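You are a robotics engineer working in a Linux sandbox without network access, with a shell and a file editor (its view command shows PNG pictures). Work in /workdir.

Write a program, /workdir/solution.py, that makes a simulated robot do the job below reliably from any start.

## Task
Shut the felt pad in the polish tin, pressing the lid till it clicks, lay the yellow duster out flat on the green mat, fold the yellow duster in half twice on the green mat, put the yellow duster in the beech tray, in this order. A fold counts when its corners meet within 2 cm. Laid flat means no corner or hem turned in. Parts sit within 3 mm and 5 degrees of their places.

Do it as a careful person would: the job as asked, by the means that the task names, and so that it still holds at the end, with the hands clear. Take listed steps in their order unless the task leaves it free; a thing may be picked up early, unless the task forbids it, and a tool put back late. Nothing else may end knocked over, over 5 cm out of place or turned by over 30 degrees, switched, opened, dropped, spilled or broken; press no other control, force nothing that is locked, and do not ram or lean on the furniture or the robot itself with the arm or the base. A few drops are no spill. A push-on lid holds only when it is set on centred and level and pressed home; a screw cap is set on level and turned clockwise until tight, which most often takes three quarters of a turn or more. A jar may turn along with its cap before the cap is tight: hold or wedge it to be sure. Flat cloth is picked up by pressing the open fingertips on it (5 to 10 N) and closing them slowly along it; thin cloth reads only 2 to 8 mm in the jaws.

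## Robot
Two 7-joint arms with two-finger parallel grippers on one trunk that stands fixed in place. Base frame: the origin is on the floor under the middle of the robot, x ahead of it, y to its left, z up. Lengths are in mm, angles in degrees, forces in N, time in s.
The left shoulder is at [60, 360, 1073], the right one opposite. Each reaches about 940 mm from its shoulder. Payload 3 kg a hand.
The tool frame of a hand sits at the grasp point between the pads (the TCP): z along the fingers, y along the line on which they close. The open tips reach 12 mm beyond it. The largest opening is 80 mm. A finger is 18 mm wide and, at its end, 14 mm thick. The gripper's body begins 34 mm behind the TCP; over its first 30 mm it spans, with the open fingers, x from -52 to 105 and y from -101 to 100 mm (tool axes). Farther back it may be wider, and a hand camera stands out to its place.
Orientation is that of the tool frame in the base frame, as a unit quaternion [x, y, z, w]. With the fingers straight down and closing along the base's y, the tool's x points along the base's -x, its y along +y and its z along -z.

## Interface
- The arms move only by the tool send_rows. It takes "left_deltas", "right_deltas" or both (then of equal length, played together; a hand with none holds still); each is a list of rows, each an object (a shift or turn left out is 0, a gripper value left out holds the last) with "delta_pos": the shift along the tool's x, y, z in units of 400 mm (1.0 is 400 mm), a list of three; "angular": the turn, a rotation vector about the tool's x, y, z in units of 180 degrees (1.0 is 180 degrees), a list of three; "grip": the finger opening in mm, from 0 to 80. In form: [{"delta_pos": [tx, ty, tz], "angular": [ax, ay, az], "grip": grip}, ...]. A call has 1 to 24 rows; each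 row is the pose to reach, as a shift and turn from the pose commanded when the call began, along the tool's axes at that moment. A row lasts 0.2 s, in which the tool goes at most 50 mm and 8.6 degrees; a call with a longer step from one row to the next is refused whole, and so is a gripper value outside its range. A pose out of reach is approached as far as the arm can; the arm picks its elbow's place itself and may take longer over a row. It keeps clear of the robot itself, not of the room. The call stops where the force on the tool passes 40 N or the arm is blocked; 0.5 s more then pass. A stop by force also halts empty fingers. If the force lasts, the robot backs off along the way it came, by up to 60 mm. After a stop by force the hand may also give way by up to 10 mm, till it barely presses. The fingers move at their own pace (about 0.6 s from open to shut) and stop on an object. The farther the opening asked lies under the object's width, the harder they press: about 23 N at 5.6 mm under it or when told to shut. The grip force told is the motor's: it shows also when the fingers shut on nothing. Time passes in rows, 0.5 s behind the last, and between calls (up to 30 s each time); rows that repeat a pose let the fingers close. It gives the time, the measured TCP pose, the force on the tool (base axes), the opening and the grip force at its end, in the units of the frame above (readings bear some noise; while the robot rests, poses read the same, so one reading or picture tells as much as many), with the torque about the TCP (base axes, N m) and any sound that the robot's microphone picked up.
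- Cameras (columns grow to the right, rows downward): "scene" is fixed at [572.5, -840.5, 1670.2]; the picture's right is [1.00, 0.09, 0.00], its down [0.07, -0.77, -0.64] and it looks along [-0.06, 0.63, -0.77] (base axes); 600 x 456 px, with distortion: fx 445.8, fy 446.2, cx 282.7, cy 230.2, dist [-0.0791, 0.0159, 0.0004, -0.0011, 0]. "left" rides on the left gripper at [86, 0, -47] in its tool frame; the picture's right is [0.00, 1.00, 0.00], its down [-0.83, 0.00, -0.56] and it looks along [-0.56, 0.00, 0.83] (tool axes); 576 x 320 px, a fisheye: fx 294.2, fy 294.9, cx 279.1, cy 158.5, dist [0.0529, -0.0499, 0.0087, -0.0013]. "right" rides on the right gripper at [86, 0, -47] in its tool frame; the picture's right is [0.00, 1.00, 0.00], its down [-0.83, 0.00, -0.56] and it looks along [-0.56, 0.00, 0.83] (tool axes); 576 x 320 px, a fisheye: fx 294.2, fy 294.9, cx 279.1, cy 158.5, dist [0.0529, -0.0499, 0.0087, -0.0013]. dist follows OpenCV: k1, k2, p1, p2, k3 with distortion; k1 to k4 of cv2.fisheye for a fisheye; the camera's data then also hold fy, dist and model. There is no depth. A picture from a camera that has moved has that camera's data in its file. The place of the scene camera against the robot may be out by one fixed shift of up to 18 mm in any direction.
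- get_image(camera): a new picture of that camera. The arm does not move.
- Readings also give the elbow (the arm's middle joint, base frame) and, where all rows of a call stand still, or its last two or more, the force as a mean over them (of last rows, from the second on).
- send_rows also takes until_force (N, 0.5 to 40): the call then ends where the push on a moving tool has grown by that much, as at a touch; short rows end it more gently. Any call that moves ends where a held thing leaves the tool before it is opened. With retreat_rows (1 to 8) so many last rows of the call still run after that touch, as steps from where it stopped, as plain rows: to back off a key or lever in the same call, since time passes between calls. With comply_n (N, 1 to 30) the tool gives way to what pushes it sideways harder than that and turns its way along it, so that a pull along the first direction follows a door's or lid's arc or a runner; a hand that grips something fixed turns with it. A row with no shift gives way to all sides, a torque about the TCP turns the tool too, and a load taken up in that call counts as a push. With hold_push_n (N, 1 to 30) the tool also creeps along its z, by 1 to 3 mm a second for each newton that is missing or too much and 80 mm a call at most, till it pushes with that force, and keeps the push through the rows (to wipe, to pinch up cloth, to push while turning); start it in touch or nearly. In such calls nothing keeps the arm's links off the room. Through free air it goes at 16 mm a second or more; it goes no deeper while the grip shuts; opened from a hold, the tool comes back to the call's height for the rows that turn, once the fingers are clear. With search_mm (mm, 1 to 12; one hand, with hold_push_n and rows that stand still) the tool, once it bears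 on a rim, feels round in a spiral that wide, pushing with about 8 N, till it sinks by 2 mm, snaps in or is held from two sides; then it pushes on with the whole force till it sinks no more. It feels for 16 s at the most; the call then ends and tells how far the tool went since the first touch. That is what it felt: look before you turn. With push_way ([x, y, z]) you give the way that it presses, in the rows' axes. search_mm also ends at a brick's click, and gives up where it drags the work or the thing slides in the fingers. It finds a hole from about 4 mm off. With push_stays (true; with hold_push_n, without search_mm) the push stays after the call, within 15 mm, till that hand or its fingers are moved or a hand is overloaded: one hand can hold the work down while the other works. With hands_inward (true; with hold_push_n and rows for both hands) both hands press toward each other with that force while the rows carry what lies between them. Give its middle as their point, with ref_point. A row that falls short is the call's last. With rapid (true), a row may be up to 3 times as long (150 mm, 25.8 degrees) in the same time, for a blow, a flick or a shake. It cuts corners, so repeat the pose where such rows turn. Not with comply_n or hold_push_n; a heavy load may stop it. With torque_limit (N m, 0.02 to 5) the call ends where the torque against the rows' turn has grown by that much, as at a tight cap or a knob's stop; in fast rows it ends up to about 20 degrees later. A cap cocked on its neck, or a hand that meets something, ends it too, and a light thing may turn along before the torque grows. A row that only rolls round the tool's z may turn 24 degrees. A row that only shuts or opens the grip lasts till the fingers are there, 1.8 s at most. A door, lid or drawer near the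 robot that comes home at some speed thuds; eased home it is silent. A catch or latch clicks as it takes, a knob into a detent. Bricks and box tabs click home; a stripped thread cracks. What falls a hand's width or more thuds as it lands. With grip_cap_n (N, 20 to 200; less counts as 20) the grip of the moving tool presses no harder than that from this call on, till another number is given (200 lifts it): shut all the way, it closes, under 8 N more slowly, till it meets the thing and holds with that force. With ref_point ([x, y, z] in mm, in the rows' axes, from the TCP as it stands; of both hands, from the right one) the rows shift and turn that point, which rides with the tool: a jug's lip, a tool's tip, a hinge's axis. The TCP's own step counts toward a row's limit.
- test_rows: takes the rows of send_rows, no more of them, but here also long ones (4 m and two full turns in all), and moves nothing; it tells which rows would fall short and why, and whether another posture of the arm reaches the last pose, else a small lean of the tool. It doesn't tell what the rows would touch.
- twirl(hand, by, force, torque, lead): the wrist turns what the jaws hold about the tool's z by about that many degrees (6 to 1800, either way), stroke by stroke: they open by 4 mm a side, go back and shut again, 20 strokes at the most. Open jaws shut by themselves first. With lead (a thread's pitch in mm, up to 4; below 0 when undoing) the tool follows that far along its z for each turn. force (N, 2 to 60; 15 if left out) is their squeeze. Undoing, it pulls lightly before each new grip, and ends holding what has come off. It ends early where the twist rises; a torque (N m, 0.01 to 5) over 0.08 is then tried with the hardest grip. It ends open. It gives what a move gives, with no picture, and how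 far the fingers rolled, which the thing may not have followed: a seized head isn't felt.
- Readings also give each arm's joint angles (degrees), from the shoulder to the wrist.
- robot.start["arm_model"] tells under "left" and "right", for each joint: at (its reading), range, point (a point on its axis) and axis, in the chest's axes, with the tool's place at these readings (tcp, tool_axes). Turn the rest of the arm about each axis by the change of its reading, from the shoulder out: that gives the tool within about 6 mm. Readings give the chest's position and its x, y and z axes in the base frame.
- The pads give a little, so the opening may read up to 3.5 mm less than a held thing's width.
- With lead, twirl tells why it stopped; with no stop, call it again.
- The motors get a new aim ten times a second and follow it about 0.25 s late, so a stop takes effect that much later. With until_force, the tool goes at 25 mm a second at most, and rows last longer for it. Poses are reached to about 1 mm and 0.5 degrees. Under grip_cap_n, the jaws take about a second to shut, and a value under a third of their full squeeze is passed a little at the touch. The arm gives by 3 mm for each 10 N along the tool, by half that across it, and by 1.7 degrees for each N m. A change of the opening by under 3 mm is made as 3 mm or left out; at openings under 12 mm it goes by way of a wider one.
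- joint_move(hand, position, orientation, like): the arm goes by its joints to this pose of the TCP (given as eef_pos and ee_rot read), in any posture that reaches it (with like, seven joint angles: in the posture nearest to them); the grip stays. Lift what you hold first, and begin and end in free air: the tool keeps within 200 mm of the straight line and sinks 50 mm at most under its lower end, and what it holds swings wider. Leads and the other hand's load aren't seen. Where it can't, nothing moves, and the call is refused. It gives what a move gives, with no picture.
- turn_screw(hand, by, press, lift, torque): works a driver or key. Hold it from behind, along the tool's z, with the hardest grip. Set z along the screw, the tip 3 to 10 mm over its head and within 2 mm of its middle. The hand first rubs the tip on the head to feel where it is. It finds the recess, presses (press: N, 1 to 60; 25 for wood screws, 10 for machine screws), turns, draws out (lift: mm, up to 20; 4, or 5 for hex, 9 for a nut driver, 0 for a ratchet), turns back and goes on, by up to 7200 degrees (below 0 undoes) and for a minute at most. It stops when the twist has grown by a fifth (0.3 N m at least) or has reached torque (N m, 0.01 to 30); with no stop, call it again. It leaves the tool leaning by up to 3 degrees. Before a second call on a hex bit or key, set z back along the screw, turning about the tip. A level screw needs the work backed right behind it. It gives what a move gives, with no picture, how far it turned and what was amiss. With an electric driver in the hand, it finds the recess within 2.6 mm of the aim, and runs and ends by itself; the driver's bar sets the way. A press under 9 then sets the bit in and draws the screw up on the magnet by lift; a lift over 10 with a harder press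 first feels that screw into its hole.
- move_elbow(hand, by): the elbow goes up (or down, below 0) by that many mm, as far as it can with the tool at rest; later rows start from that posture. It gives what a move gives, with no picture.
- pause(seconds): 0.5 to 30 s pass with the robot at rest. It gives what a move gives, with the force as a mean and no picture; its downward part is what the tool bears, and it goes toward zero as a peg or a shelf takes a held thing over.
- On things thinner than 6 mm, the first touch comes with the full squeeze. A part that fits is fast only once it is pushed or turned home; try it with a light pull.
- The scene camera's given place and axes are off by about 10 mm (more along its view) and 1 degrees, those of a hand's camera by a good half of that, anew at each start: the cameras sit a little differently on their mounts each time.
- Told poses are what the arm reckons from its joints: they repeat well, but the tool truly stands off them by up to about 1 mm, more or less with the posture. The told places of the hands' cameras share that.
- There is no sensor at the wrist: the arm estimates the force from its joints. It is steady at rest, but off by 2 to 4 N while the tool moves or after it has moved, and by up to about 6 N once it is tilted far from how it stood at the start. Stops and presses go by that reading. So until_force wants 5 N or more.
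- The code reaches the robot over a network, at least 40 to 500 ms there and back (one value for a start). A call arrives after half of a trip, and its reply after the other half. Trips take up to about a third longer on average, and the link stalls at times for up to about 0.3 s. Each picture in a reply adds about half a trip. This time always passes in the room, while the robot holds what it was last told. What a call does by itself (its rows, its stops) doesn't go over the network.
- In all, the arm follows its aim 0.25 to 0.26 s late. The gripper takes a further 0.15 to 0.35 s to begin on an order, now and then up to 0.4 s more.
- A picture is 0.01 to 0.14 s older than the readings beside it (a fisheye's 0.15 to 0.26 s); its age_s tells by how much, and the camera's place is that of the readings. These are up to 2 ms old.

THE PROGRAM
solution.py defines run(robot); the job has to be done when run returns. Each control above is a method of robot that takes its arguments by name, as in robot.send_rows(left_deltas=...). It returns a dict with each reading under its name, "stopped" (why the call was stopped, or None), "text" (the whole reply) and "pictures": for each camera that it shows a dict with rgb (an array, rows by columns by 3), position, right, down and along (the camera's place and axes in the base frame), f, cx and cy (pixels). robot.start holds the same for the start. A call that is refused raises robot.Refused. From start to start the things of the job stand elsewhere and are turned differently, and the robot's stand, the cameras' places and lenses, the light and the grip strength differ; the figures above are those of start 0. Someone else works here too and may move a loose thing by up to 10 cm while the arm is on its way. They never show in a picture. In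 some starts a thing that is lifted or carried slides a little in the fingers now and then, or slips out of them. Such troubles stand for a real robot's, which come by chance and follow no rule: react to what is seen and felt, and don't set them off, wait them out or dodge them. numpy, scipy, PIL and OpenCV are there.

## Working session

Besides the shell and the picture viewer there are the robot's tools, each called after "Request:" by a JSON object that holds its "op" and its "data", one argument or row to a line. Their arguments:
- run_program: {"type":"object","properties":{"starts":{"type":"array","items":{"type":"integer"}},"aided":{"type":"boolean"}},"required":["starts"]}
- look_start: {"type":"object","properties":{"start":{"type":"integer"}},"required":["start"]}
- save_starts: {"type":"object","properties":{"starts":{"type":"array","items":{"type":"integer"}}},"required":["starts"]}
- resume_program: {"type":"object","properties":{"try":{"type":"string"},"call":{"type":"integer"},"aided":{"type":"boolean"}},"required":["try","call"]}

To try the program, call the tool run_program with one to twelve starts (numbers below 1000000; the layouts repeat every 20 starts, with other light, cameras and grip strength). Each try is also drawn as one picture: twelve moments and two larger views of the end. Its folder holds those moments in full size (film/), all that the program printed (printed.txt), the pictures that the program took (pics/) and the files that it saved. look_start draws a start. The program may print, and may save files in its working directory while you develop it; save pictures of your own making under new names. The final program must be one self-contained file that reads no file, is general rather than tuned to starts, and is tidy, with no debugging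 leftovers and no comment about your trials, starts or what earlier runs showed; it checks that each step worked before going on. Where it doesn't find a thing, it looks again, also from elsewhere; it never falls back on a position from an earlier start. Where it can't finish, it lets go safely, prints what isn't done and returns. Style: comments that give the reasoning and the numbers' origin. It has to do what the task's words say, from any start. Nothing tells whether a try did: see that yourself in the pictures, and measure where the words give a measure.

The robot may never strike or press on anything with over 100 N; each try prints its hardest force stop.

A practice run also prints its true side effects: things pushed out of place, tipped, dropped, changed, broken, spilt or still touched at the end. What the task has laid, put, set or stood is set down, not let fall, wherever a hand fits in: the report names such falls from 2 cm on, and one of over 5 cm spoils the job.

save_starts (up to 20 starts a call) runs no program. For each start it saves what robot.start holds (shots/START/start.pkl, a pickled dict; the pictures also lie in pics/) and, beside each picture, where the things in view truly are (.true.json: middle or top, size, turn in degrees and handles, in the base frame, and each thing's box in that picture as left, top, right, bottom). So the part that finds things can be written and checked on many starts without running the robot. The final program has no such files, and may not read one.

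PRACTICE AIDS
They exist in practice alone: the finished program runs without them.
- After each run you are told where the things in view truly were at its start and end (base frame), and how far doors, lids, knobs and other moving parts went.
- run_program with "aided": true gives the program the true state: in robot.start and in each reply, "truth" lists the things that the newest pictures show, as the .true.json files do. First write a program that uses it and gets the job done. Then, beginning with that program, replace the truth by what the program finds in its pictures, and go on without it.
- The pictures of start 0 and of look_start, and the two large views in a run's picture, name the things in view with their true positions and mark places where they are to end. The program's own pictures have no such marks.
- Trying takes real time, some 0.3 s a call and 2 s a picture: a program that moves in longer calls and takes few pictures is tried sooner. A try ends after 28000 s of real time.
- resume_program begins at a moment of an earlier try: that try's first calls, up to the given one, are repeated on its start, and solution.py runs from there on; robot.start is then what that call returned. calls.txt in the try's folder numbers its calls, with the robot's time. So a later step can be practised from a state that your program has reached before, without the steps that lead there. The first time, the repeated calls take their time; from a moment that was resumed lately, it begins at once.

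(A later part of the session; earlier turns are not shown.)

View /workdir/viz/scene_2.png

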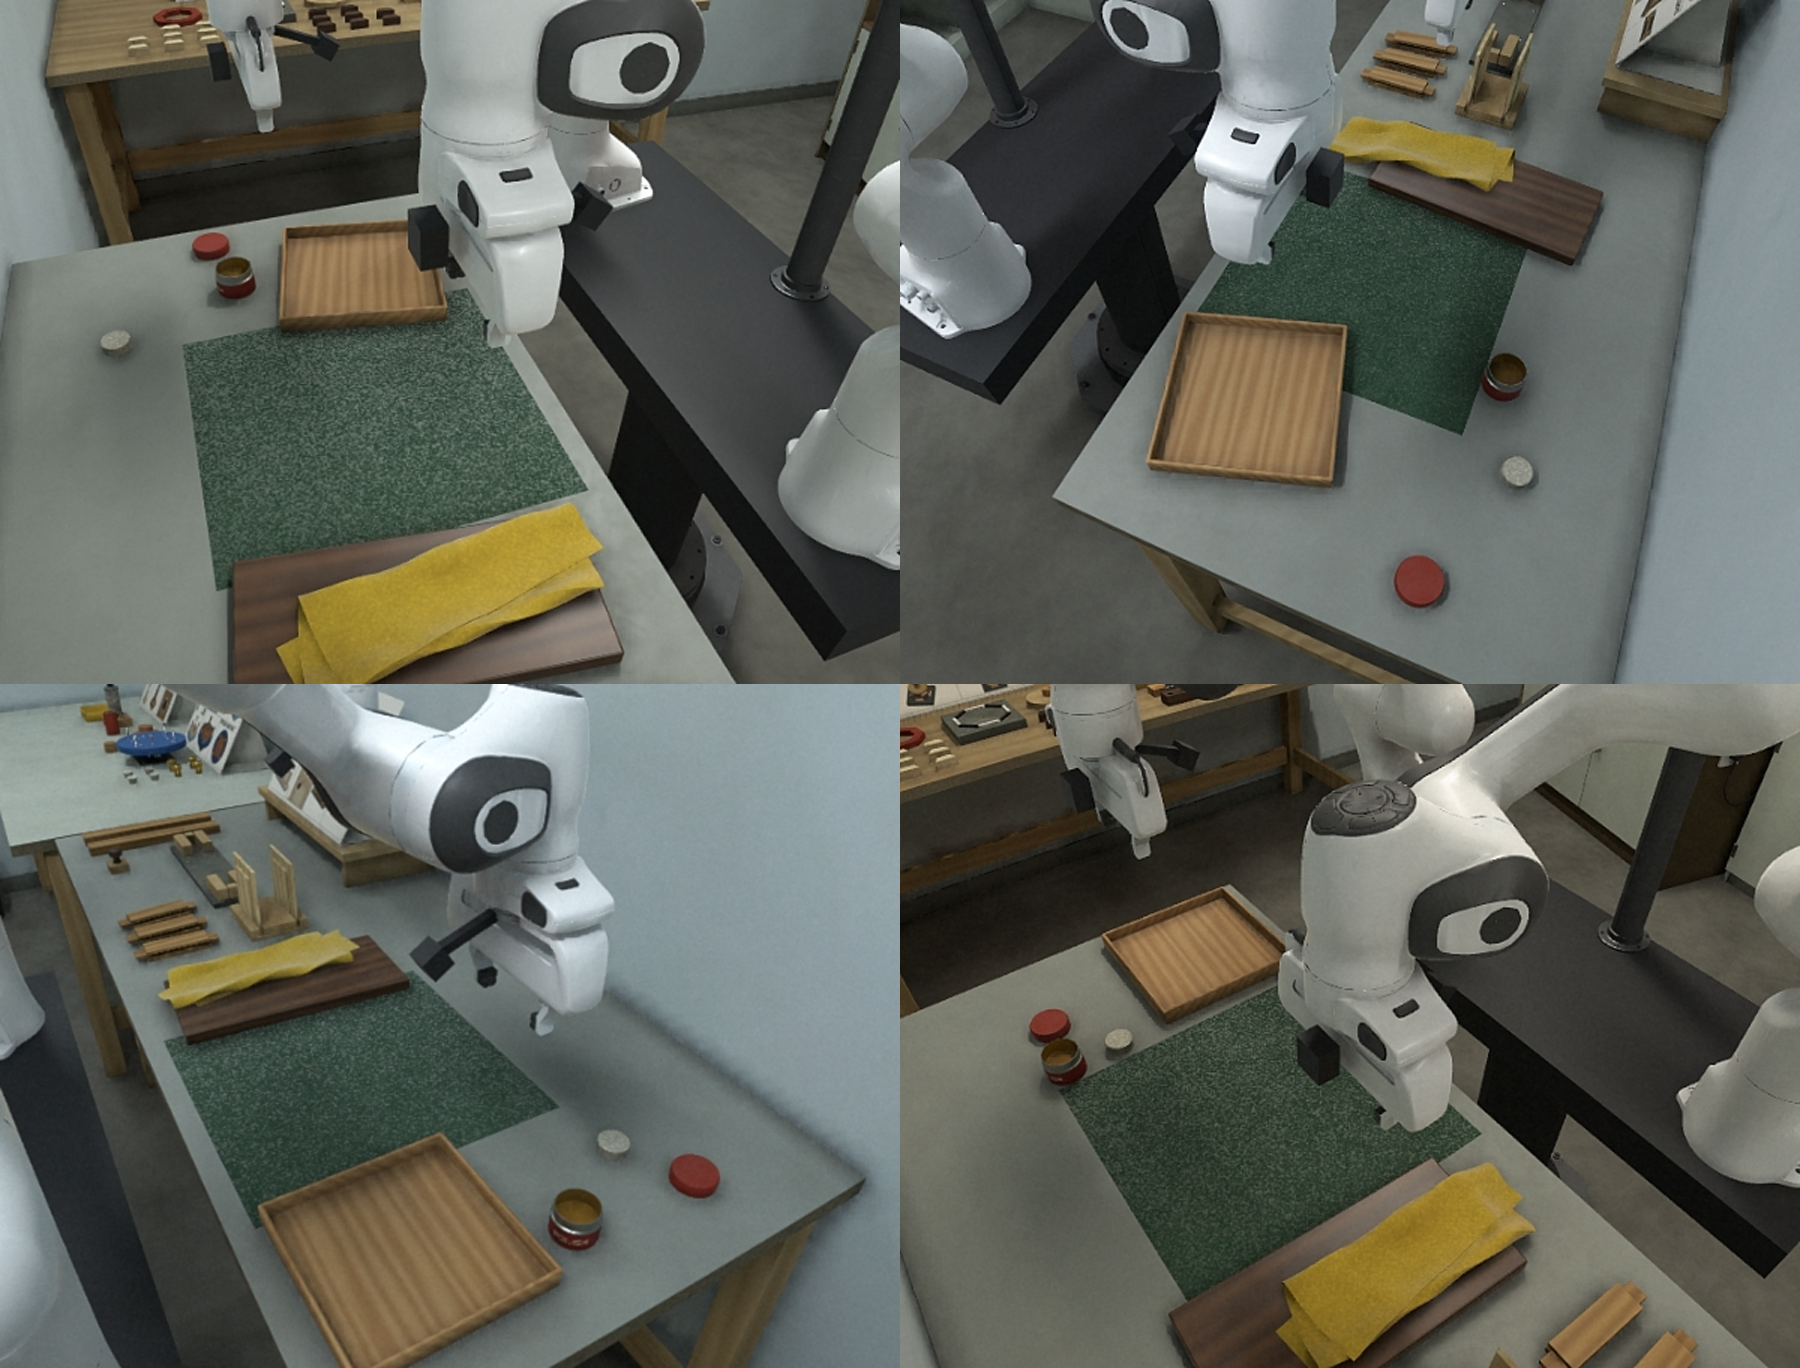

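View /workdir/viz/scene_3.png

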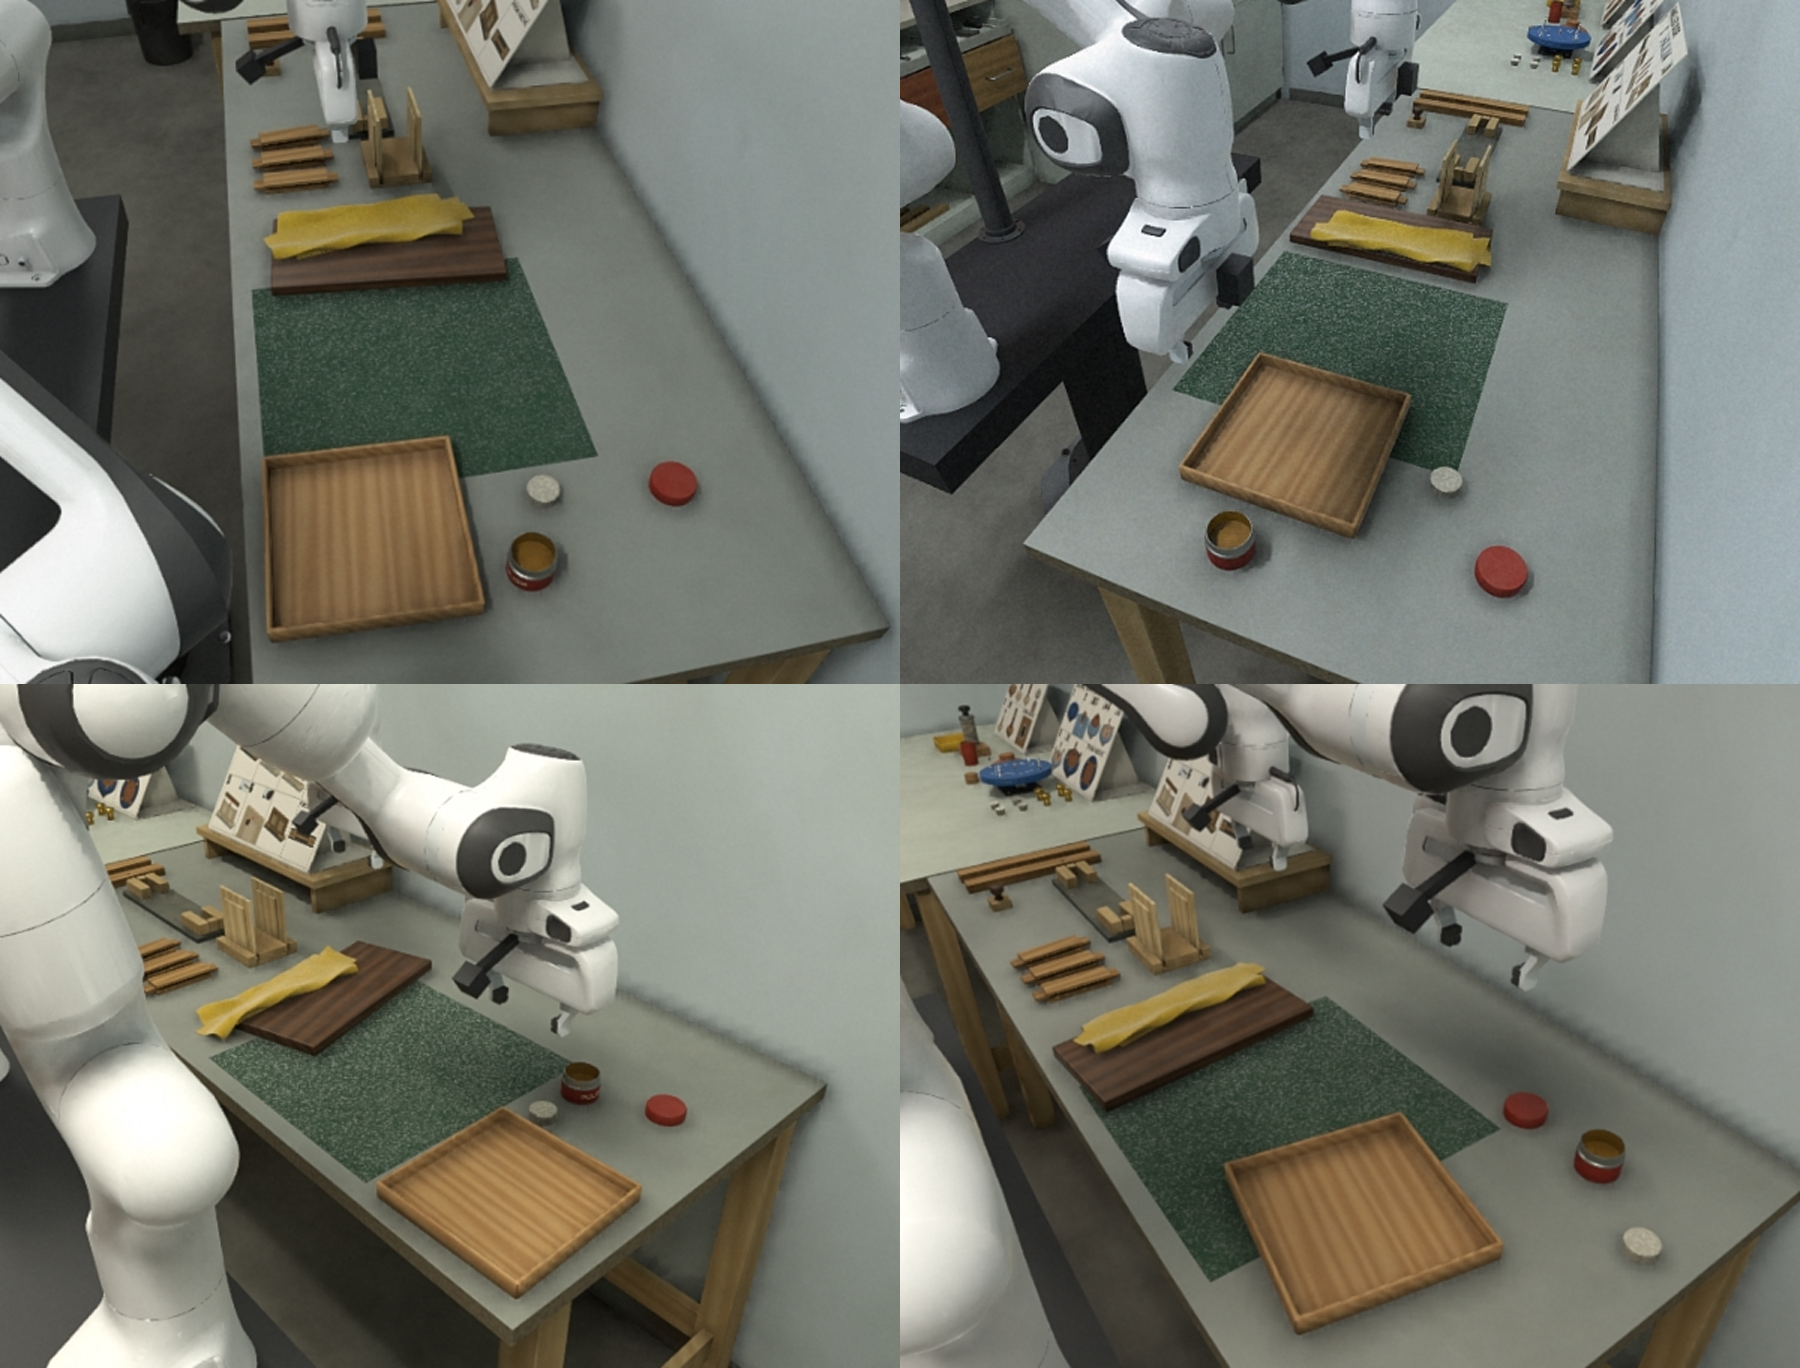

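View /workdir/viz/scene_4.png

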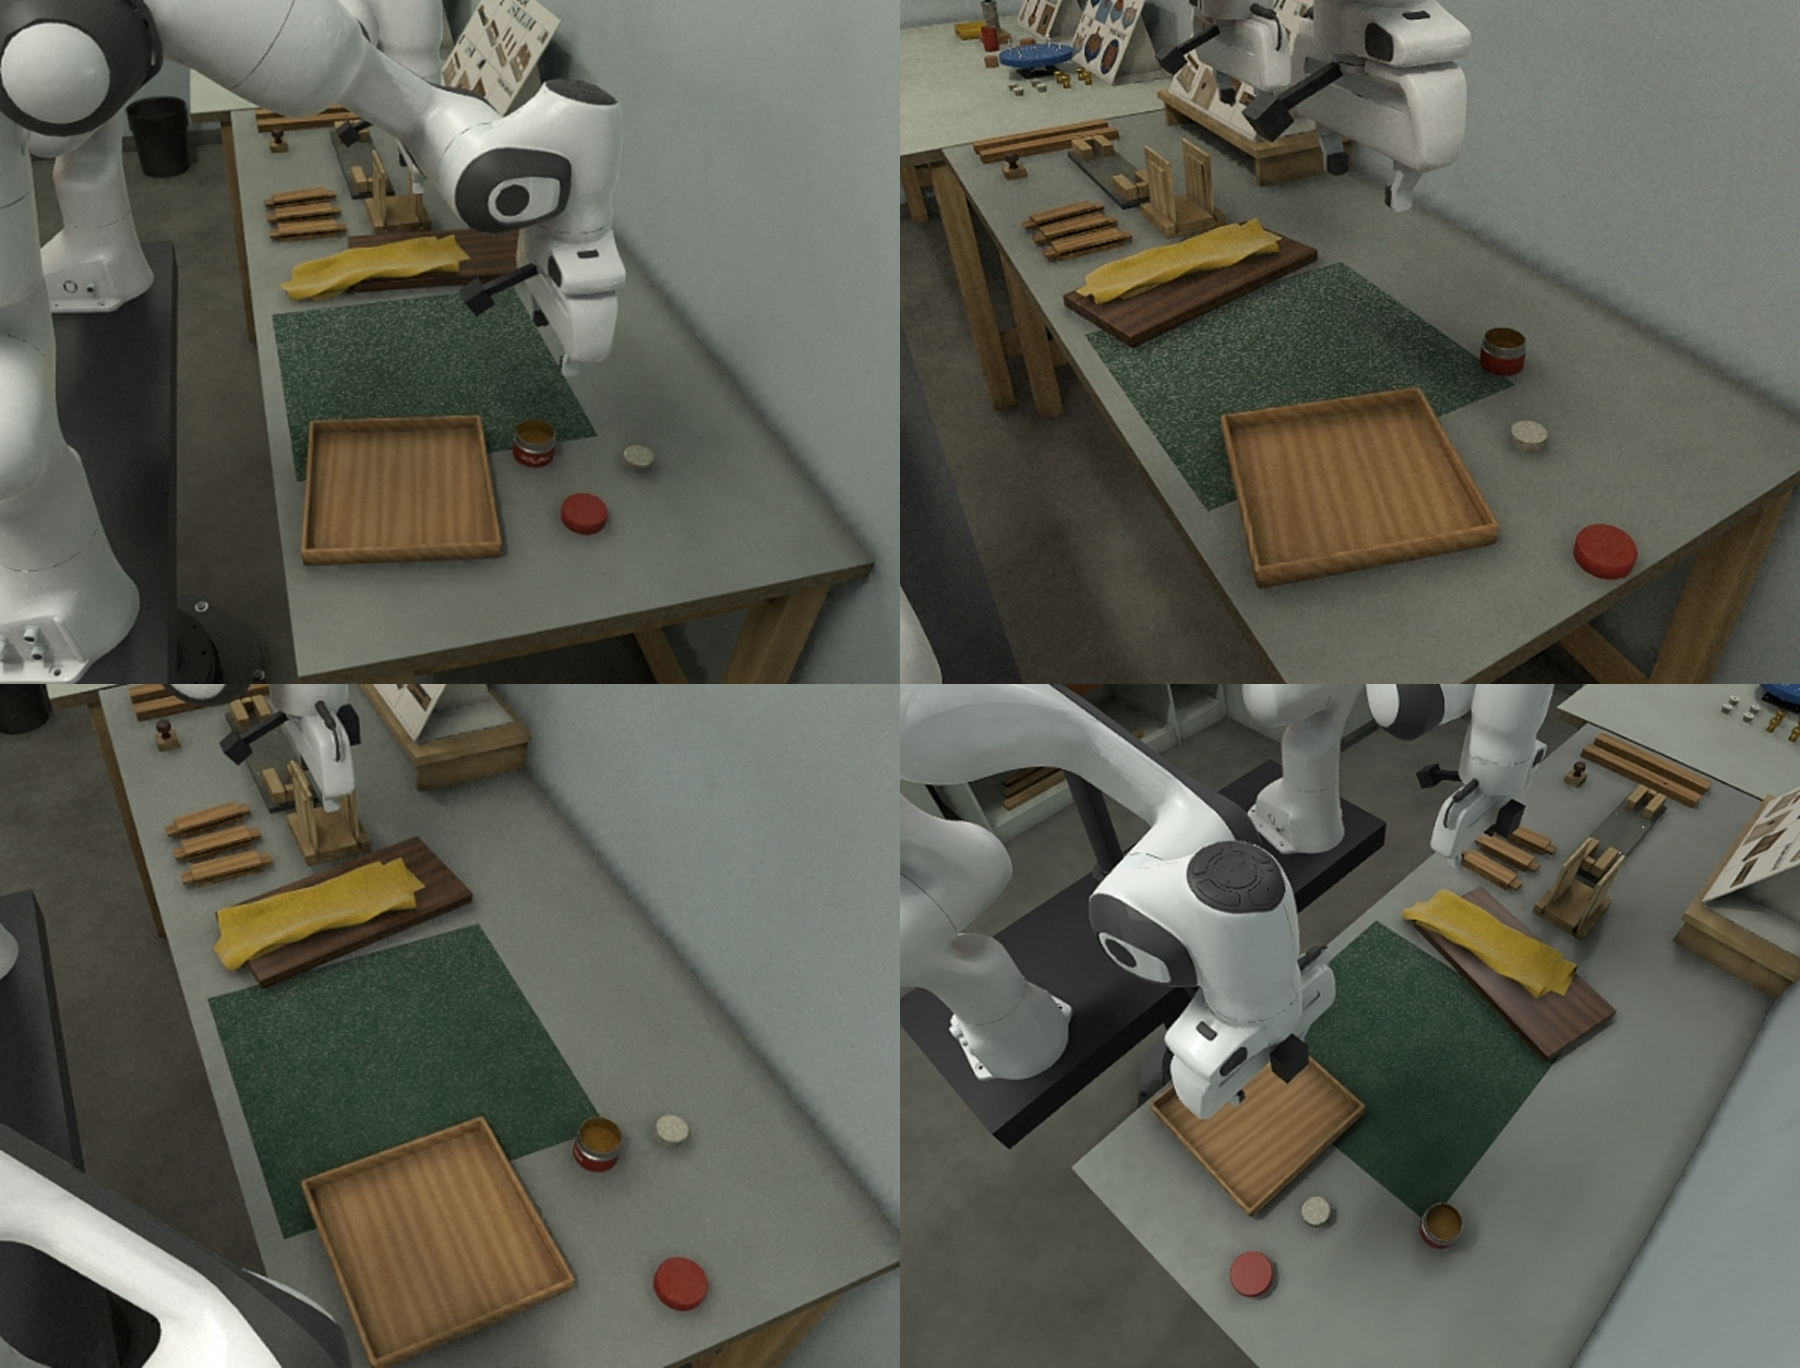

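```bash
cd /workdir; mkdir -p dev; cat > dev/layouts.py <<'E'
import json,numpy as np
def layout(i):
    T={}
    for c in ['scene','left','right']:
        for t in json.load(open(f'/workdir/shots/{i}/pics/000_{c}.true.json'))['things']:
            n=t['name']
            if n=='beech tray' and 'top' in t: n='traytop'
            if 'ash' in n: n+=str(t['centre'][0])
            T.setdefault(n,t)
    return T
def rect(c,size,yaw):
    a=np.radians(yaw); R=np.array([[np.cos(a),-np.sin(a)],[np.sin(a),np.cos(a)]])
    return np.array([[sx*size[0]/2,sy*size[1]/2] for sx,sy in [(-1,-1),(1,-1),(1,1),(-1,1)]])@R.T+np.array(c[:2])
E
python3 - <<'E'
import sys; sys.path.insert(0,'/workdir/dev')
from layouts import *
import cv2
tiles=[]
for i in range(20):
    T=layout(i)
    m=np.array(T['green mat']['top'][:2])
    im=np.full((1200,800,3),200,np.uint8)
    def P(p): 
        p=np.atleast_2d(p)[:,:2]-m
        return np.c_[p[:,0]+300,600-p[:,1]].round().astype(np.int32)
    free=np.zeros((1200,800),np.uint8)
    cv2.fillPoly(im,[P(rect(m,[400,420],-90))],(50,120,50)); cv2.fillPoly(free,[P(rect(m,[400,420],-90))],1)
    b=T['polished walnut board']; q=P(rect(b['centre'],b['size'],b['yaw'])); cv2.fillPoly(im,[q],(40,50,90)); cv2.fillPoly(free,[q],0)
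    if 'traytop' in T:
        t=T['traytop']; q=P(rect(t['top'],[236,236],t['yaw'])); cv2.fillPoly(im,[q],(80,140,200)); cv2.fillPoly(free,[q],0)
    for n,r,c in [('polish tin',28,(0,0,100)),('felt pad',20,(255,255,255)),('red tin lid',29,(0,0,255))]:
        cv2.circle(im,tuple(P(np.array(T[n]['centre']))[0]),r,c,-1)
        if n=='polish tin': cv2.circle(free,tuple(P(np.array(T[n]['centre']))[0]),r+2,0,-1)
    for n,t in T.items():
        if 'ash' in n: cv2.fillPoly(im,[P(rect(t['centre'],[106,14],t['yaw']))],(100,100,100))
        if 'oak' in n: cv2.fillPoly(im,[P(rect(t['centre'],t['size'],t['yaw']))],(100,100,100))
    d=T['yellow duster']; cv2.polylines(im,[P(np.array(d['corners']))],True,(0,220,220),3)
    for k,c in enumerate(d['own_corners']): cv2.putText(im,str(k),tuple(P(np.array(c))[0]),0,1,(255,0,0),2)
    best=(0,0)
    for ang in range(-25,26,1):
        M=cv2.getRotationMatrix2D((300,600),ang,1)
        D=cv2.distanceTransform(cv2.warpAffine(free,M,(800,1200),flags=0),cv2.DIST_C,3)
        best=max(best,(2*D.max(),ang))
    print(i,best,'tray rel',np.array(T['traytop']['top'][:2])-m if 'traytop' in T else None, T.get('traytop',{}).get('yaw'),'board rel',np.array(b['centre'][:2])-m,b['yaw'],'dus rel',np.array(d['centre'][:2])-m, [ (n,np.array(t['centre'][:2])-m) for n,t in T.items() if 'ash' in n][:1])
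    cv2.putText(im,f'{i}: {best[0]:.0f}',(500,60),0,2,(0,0,0),3)
    tiles.append(cv2.resize(im,(266,400),interpolation=cv2.INTER_AREA))
tiles.append(tiles[0]*0)
cv2.imwrite('/workdir/viz/layouts.png',np.vstack([np.hstack(tiles[r*7:r*7+7]) for r in range(3)]))
E
```

```text
0 (np.float32(350.0), 0) tray rel [ -97. -346.] -89.0 board rel [-11. 241.] -87.0 dus rel [-19. 316.] [('raised ash panel563.0', array([ 25., 485.]))]
1 (np.float32(310.0), 13) tray rel [ -66. -323.] -76.0 board rel [ 35. 223.] -103.0 dus rel [ 35. 222.] [('raised ash panel513.0', array([ 25., 485.]))]
2 (np.float32(284.0), 18) tray rel [ -76. -288.] -80.0 board rel [ 69. 222.] -108.0 dus rel [-21. 312.] [('raised ash panel563.0', array([ 25., 485.]))]
3 (np.float32(300.0), 0) tray rel [ -29. -321.] -93.0 board rel [ 32. 239.] -69.0 dus rel [ 32. 239.] []
4 (np.float32(238.0), 0) tray rel [ -22. -224.] -69.0 board rel [117. 217.] -109.0 dus rel [-19. 318.] [('raised ash panel613.0', array([ 25., 485.]))]
5 (np.float32(322.0), -2) tray rel [ -95. -318.] -88.0 board rel [ 49. 252.] -75.0 dus rel [-16. 285.] [('raised ash panel563.0', array([ 25., 485.]))]
6 (np.float32(270.0), 5) tray rel [ -18. -227.] -94.0 board rel [-29. 254.] -97.0 dus rel [-22. 284.] []
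7 (np.float32(344.0), 2) tray rel [ -89. -283.] -82.0 board rel [ 17. 281.] -93.0 dus rel [-14. 291.] [('raised ash panel563.0', array([ 25., 485.]))]
8 (np.float32(338.0), 10) tray rel [ -64. -274.] -101.0 board rel [ 21. 290.] -97.0 dus rel [-11. 291.] [('raised ash panel563.0', array([ 25., 485.]))]
9 (np.float32(282.0), 5) tray rel [ -67. -260.] -72.0 board rel [113. 249.] -95.0 dus rel [-21. 280.] [('raised ash panel613.0', array([ 25., 485.]))]
10 (np.float32(342.0), 3) tray rel [ -81. -306.] -89.0 board rel [  2. 244.] -93.0 dus rel [-21. 292.] [('raised ash panel583.0', array([ 95., 485.]))]
11 (np.float32(382.0), 3) tray rel [ -90. -341.] -90.0 board rel [ 59. 273.] -93.0 dus rel [-17. 285.] [('raised ash panel563.0', array([ 25., 485.]))]
12 (np.float32(306.0), 5) tray rel [ -97. -263.] -92.0 board rel [  6. 247.] -95.0 dus rel [-13. 294.] []
13 (np.float32(300.0), 0) tray rel [   2. -218.] -90.0 board rel [-35. 318.] -90.0 dus rel [ -9. 282.] [('raised ash panel613.0', array([ 25., 485.]))]
14 (np.float32(290.0), 0) tray rel [ -95. -343.] -88.0 board rel [ 64. 223.] -73.0 dus rel [-18. 287.] [('raised ash panel683.0', array([ 95., 485.]))]
15 (np.float32(234.0), 2) tray rel [ -32. -213.] -101.0 board rel [-29. 225.] -84.0 dus rel [-14. 295.] [('raised ash panel583.0', array([ 95., 485.]))]
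16 (np.float32(322.0), 2) tray rel [ -83. -246.] -99.0 board rel [122. 306.] -95.0 dus rel [-20. 284.] [('raised ash panel563.0', array([ 25., 485.]))]
17 (np.float32(274.0), 0) tray rel [ -66. -241.] -108.0 board rel [-15. 258.] -75.0 dus rel [-20. 291.] [('raised ash panel613.0', array([ 25., 485.]))]
18 (np.float32(332.0), -1) tray rel [ -51. -262.] -89.0 board rel [ 30. 301.] -80.0 dus rel [-16. 292.] [('raised ash panel613.0', array([ 25., 485.]))]
19 (np.float32(298.0), 12) tray rel [ -95. -237.] -94.0 board rel [ 48. 270.] -105.0 dus rel [-16. 282.] [('raised ash panel563.0', array([ 25., 485.]))]
```

View /workdir/viz/layouts.png

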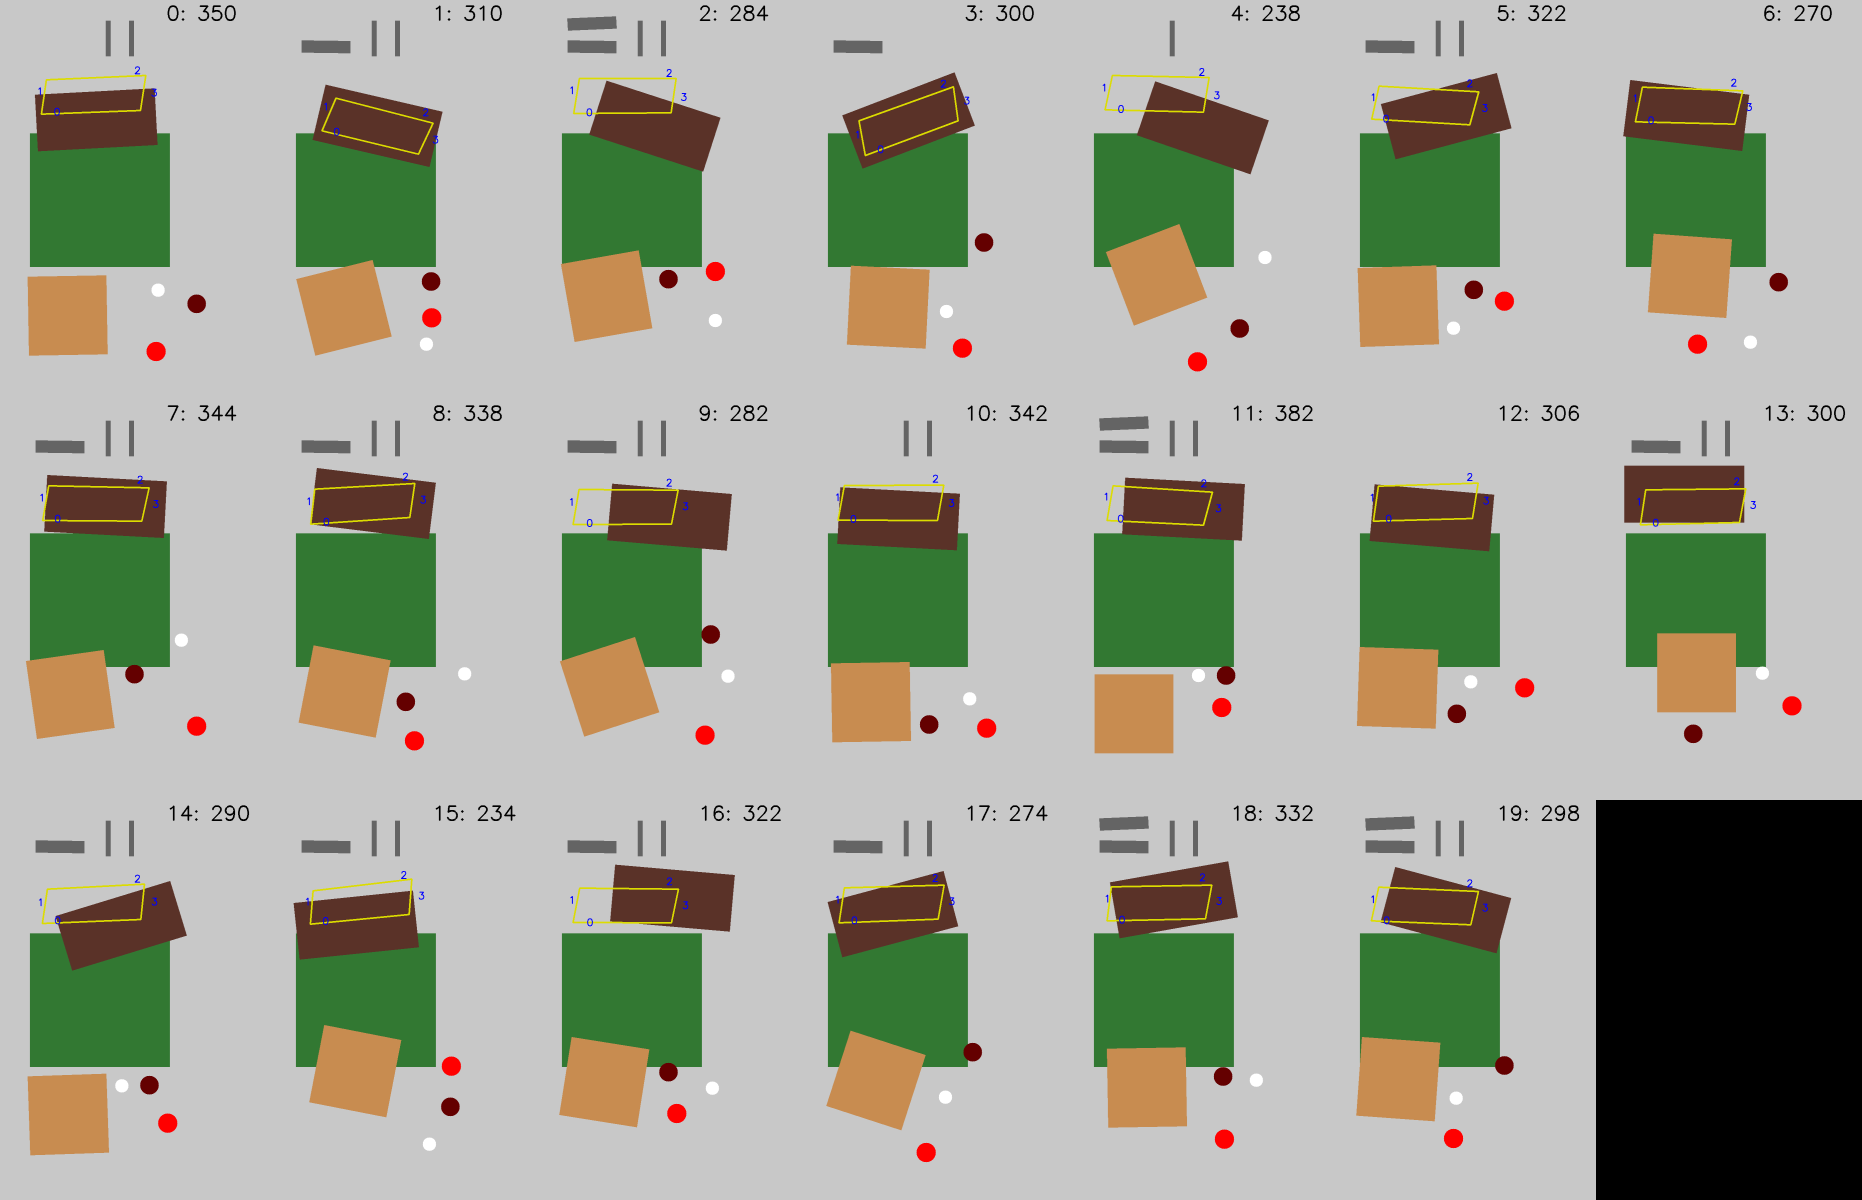

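```bash
cd /workdir; cat > dev/base.py <<'E'
import numpy as np, cv2, pickle, time
from scipy.spatial.transform import Rotation as Rot, Slerp

def tool(yaw=0.0, pitch=0.0, roll=0.0):
    """yaw about base z; pitch>0 swings the fingers toward the camera side (camera looks more down)."""
    return (Rot.from_euler('z', yaw, degrees=True) * Rot.from_quat([0, 1, 0, 0])
            * Rot.from_euler('y', pitch, degrees=True) * Rot.from_euler('x', roll, degrees=True))

class Bot:
    def __init__(s, robot):
        s.r = robot; s.last = robot.start; s.n = 0
        s.cmd = {h: s.pose(h) for h in ('left', 'right')}
    def pose(s, h):
        return np.array(s.last[h + '_eef_pos'], float), Rot.from_quat(s.last[h + '_ee_rot'])
    def sync(s, h): s.cmd[h] = s.pose(h)
    def send(s, paths, **kw):
        args = {}
        for h, path in paths.items():
            p0, R0 = s.cmd[h]; rows = []
            for p, R, g in path:
                row = {'delta_pos': (R0.inv().apply(p - p0) / 400).tolist(), 'angular': ((R0.inv() * R).as_rotvec() / np.pi).tolist()}
                if g is not None: row['grip'] = float(g)
                rows.append(row)
            args[h + '_deltas'] = rows
        s.last = s.r.send_rows(**args, **kw)
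        for h, path in paths.items():
            if s.last['stopped'] or 'hold_push_n' in kw or 'comply_n' in kw: s.sync(h)
            else: s.cmd[h] = (np.array(path[-1][0], float), path[-1][1])
        return s.last
    def go(s, step=40, turn=8, verbose=False, opts=None, **goals):
        """goals: hand=[(pos, rot, grip), ...] waypoints, same count for both hands."""
        goals = {h: (g if isinstance(g, list) else [g]) for h, g in goals.items()}
        paths = {h: [] for h in goals}; cur = dict(s.cmd)
        for k in range(len(next(iter(goals.values())))):
            n = 1; W = {}
            for h, g in goals.items():
                p, R, gr = (tuple(g[k]) + (None, None))[:3]
                p = cur[h][0] if p is None else np.array(p, float); R = cur[h][1] if R is None else R
                W[h] = p, R, gr
                n = max(n, int(np.ceil(np.linalg.norm(p - cur[h][0]) / step)), int(np.ceil(np.degrees((cur[h][1].inv() * R).magnitude()) / turn)))
            for h, (p, R, gr) in W.items():
                p0, R0 = cur[h]; rv = (R0.inv() * R).as_rotvec()
                paths[h] += [(p0 + (p - p0) * i / n, R0 * Rot.from_rotvec(rv * i / n), gr) for i in range(1, n + 1)]
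                cur[h] = p, R
        N = len(next(iter(paths.values())))
        for i in range(0, N, 24):
            r = s.send({h: p[i:i + 24] for h, p in paths.items()}, **(opts or {}))
            if verbose: print(r['text'])
            if r['stopped']:
                print('STOPPED', r['stopped']); break
        for h in goals:
            e = np.linalg.norm(s.pose(h)[0] - s.cmd[h][0])
            if e > 3: print('  off', h, round(e, 1), s.pose(h)[0], s.cmd[h][0].round(1))
        return r
    def pic(s, cam, name=None):
        r = s.r.get_image(camera=cam)
        p = r['pictures'][cam]
        if name: pickle.dump((p, r.get('truth')), open(name + '.pkl', 'wb'))
        s.truth = r.get('truth')
        return p
    def show(s, h, tag=''):
        l = s.last
        print(f"{tag} t={l['time']} {h} pos={l[h+'_eef_pos']} F={l[h+'_contact_force']} open={l[h+'_opening']} gf={l[h+'_grasp_force']} stopped={l['stopped']}")
def thing(truth, name, key=None):
    ts = truth['things'] if isinstance(truth, dict) else truth
    for t in ts:
        if t['name'] == name and (key is None or key in t): return t
E
cat > dev/e1.py <<'E'
def run(robot):
    b = Bot(robot)
    print(type(robot.start['truth']), robot.start['truth'])
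    print([a for a in dir(robot) if not a.startswith('_')])
    d = thing(robot.start['truth'], 'yellow duster'); c = np.array(d['centre'])
    t0 = time.time()
    r = b.go(left=([c[0] - 50, c[1], 1000], tool(0, 25)), right=([600, -350, 1000], tool(0, 25)), verbose=True)
    print(r.keys(), list(r['pictures']), time.time() - t0)
    r = robot.get_image(camera='left'); print(r.keys(), r['text'])
    b.pic('right', 'r1')
    b.go(left=([c[0], c[1], 980], tool(90, 25)))
    b.pic('left', 'l2')
    oc = np.array(d['own_corners'])
    b.go(left=([oc[1][0], oc[1][1], 860], tool(90, 0)))
    b.pic('left', 'l3')
    b.go(left=([oc[1][0] + 30, oc[1][1], 860], tool(0, 0)))
    b.pic('left', 'l4')
    b.go(left=([oc[2][0], oc[2][1] - 30, 900], tool(0, 0)))
    b.pic('left', 'l5')
    print(b.last['text'], time.time() - t0)
E
cat > dev/mk.sh <<'E'
#!/bin/bash
cd /workdir; cat "$@" > solution.py; python3 -m py_compile solution.py
E
chmod +x dev/mk.sh; dev/mk.sh dev/base.py dev/e1.py
```

```text
(no output)
```

Request:
{"op": "run_program", "data": {
  "starts": [0],
  "aided": true
}}

```text
start 0: the program ran to its end; ended at 20 s after 11 calls; force stops 0; side effects: none; picture: runs/002_start0/film.png
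truly, at the start (base frame, mm): polish tin middle [829.0, -361.0, 760.0], turned -110.0 degrees; felt pad middle [713.0, -320.0, 749.0], turned -162.0 degrees; red tin lid middle [707.0, -504.0, 748.0], turned 170.0 degrees; yellow duster middle [519.0, 266.0, 761.0], its own corners [[399.0, 205.0, 761.0], [348.0, 266.0, 761.0], [641.0, 329.0, 749.0], [691.0, 262.0, 761.0]], 37% lying open; green mat top [538.0, -50.0, 740.0], turned -90.0 degrees; beech tray top [441.0, -396.0, 746.0], turned -89.0 degrees; polished walnut board middle [527.0, 191.0, 750.0], turned -87.0 degrees; raised ash panel middle [563.0, 435.0, 808.0], turned -90.0 degrees; raised ash panel middle [633.0, 435.0, 808.0], turned -90.0 degrees; beech tray middle [441.0, -396.0, 753.0], turned -89.0 degrees
truly, at the end (base frame, mm): polish tin middle [829.0, -361.0, 760.0], turned -110.0 degrees; felt pad middle [713.0, -320.0, 749.0], turned -162.0 degrees; red tin lid middle [707.0, -504.0, 748.0], turned 170.0 degrees; yellow duster middle [519.0, 266.0, 761.0], its own corners [[399.0, 205.0, 761.0], [348.0, 266.0, 761.0], [641.0, 329.0, 749.0], [691.0, 262.0, 761.0]], 37% lying open; green mat top [538.0, -50.0, 740.0], turned -90.0 degrees; beech tray top [441.0, -396.0, 746.0], turned -89.0 degrees; raised ash panel middle [633.0, 435.0, 808.0], turned -90.0 degrees; raised ash panel middle [563.0, 435.0, 808.0], turned -90.0 degrees; polished walnut board middle [527.0, 191.0, 750.0], turned -87.0 degrees; oak end rail middle [418.0, 410.0, 750.0], turned -91.0 degrees; beech tray middle [441.0, -396.0, 753.0], turned -89.0 degrees; oak double grooved rail middle [418.0, 480.0, 750.0], turned -88.0 degrees; oak end rail middle [418.0, 550.0, 750.0], turned -85.0 degrees
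ed ash panel', 'centre': [633.0, 435.0, 808.0], 'size': [106.0, 121.0, 14.0], 'yaw': -90.0, 'tilt': 90, 'foot_top_z': [748.0, 869.0]}, {'name': 'beech tray', 'centre': [441.0, -396.0, 753.0], 'size': [236.0, 236.0, 26.0], 'yaw': -89.0, 'tilt': 0, 'foot_top_z': [740.0, 766.0]}]
['Refused', 'start']
time: 3.2
left_eef_pos: [468.8, 265.7, 1000.5]
left_ee_rot: [0.002, 0.977, 0.0, -0.215]
left_contact_force: [-0.6, 1.2, 1.1]
left_moment: [-0.08, -0.04, 0.23]
left_opening: 80.0
left_grasp_force: 0.1
left_joint angles: [13.5, -2.4, -2.5, 129.7, 4.5, 77.1, 8.8]
left_elbow: [128.0, 346.8, 1391.8]
right_eef_pos: [599.8, -350.6, 1000.3]
right_ee_rot: [0.002, 0.976, -0.003, -0.216]
right_contact_force: [-2.4, 0.1, 0.3]
right_moment: [0.11, -0.37, 0.05]
right_opening: 80.0
right_grasp_force: 0.0
right_joint angles: [-28.8, 20.8, 33.5, 102.6, -9.2, 85.1, 8.5]
right_elbow: [237.1, -405.1, 1343.9]
left joints allow a turn about the tool's z of: [210.0, -110.0]
right joints allow a turn about the tool's z of: [110.0, -250.0]
chest position: [-0.4, 0.0, 1073.1]
chest axes: [[1.0, 0.0001, 0.0003], [-0.0001, 1.0, 0.0001], [-0.0003, -0.0001, 1.0]]
dict_keys(['stopped', 'text', 'time', 'left_eef_pos', 'left_ee_rot', 'left_contact_force', 'left_moment', 'left_opening', 'left_grasp_force', 'left_joint angles', 'left_elbow', 'right_eef_pos', 'right_ee_rot', 'right_contact_force', 'right_moment', 'right_opening', 'right_grasp_force', 'right_joint angles', 'right_elbow', "left joints allow a turn about the tool's z of", "right joints allow a turn about the tool's z of", 'chest position', 'chest axes', 'truth', 'pictures']) [] 5.8769237995147705
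dict_keys(['stopped', 'text', 'taken', 'truth', 'pictures']) taken
time: 19.0
left_eef_pos: [641.8, 299.0, 900.0]
left_ee_rot: [-0.001, 1.0, -0.001, -0.001]
left_contact_force: [-1.4, 0.6, 0.5]
left_moment: [-0.18, -0.07, 0.05]
left_opening: 80.0
left_grasp_force: 0.0
left_joint angles: [10.3, 19.6, -4.5, 119.6, 2.4, 40.9, 4.4]
left_elbow: [241.9, 333.0, 1343.1]
right_eef_pos: [600.1, -350.4, 1000.0]
right_ee_rot: [0.001, 0.977, -0.001, -0.215]
right_contact_force: [-1.6, 0.3, -0.7]
right_moment: [0.16, -0.18, 0.17]
right_opening: 80.0
right_grasp_force: 0.0
right_joint angles: [-28.8, 20.7, 33.4, 102.7, -9.1, 85.0, 8.4]
right_elbow: [236.0, -404.8, 1343.9]
left joints allow a turn about the tool's z of: [250.0, -150.0]
chest position: [0.0, 0.1, 1073.1]
chest axes: [[1.0, -0.0001, 0.0], [0.0001, 1.0, 0.0], [0.0, 0.0, 1.0]] 46.73071622848511
```

```bash
cd /workdir; ls -R runs/002_start0; cat runs/002_start0/calls.txt; python3 -c "
import cv2,numpy as np,glob
fs=sorted(glob.glob('runs/002_start0/pics/*.png')); print(fs)
ims=[cv2.imread(f) for f in fs if 'scene' not in f][-6:]
ims=[cv2.resize(i,None,fx=1.5,fy=1.5,interpolation=cv2.INTER_CUBIC) for i in ims]
cv2.imwrite('viz/a.png',np.vstack([np.hstack(ims[i:i+2]) for i in (0,2,4)]))"
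```

```text
runs/002_start0:
calls.txt
film
film.png
l2.pkl
l3.pkl
l4.pkl
l5.pkl
pics
printed.txt
r1.pkl
solution.py

runs/002_start0/film:
00_0s.png
01_0s.png
02_8s.png
03_8s.png
04_8s.png
05_8s.png
06_16s.png
07_16s.png
08_16s.png
09_16s.png
10_20s.png
11_20s.png

runs/002_start0/pics:
000_left.json
000_left.png
000_right.json
000_right.png
000_scene.json
000_scene.png
002_left.json
002_left.png
003_right.json
003_right.png
006_left.json
006_left.png
008_left.json
008_left.png
011_left.json
011_left.png
013_left.json
013_left.png
1 3.2 s send_rows
2 3.7 s get_image
3 4.5 s get_image
4 8.3 s send_rows
5 8.9 s get_image
6 11.5 s send_rows
7 12.0 s get_image
8 15.7 s send_rows
9 16.2 s get_image
10 19.0 s send_rows
11 19.6 s get_image
['runs/002_start0/pics/000_left.png', 'runs/002_start0/pics/000_right.png', 'runs/002_start0/pics/000_scene.png', 'runs/002_start0/pics/002_left.png', 'runs/002_start0/pics/003_right.png', 'runs/002_start0/pics/006_left.png', 'runs/002_start0/pics/008_left.png', 'runs/002_start0/pics/011_left.png', 'runs/002_start0/pics/013_left.png']
```

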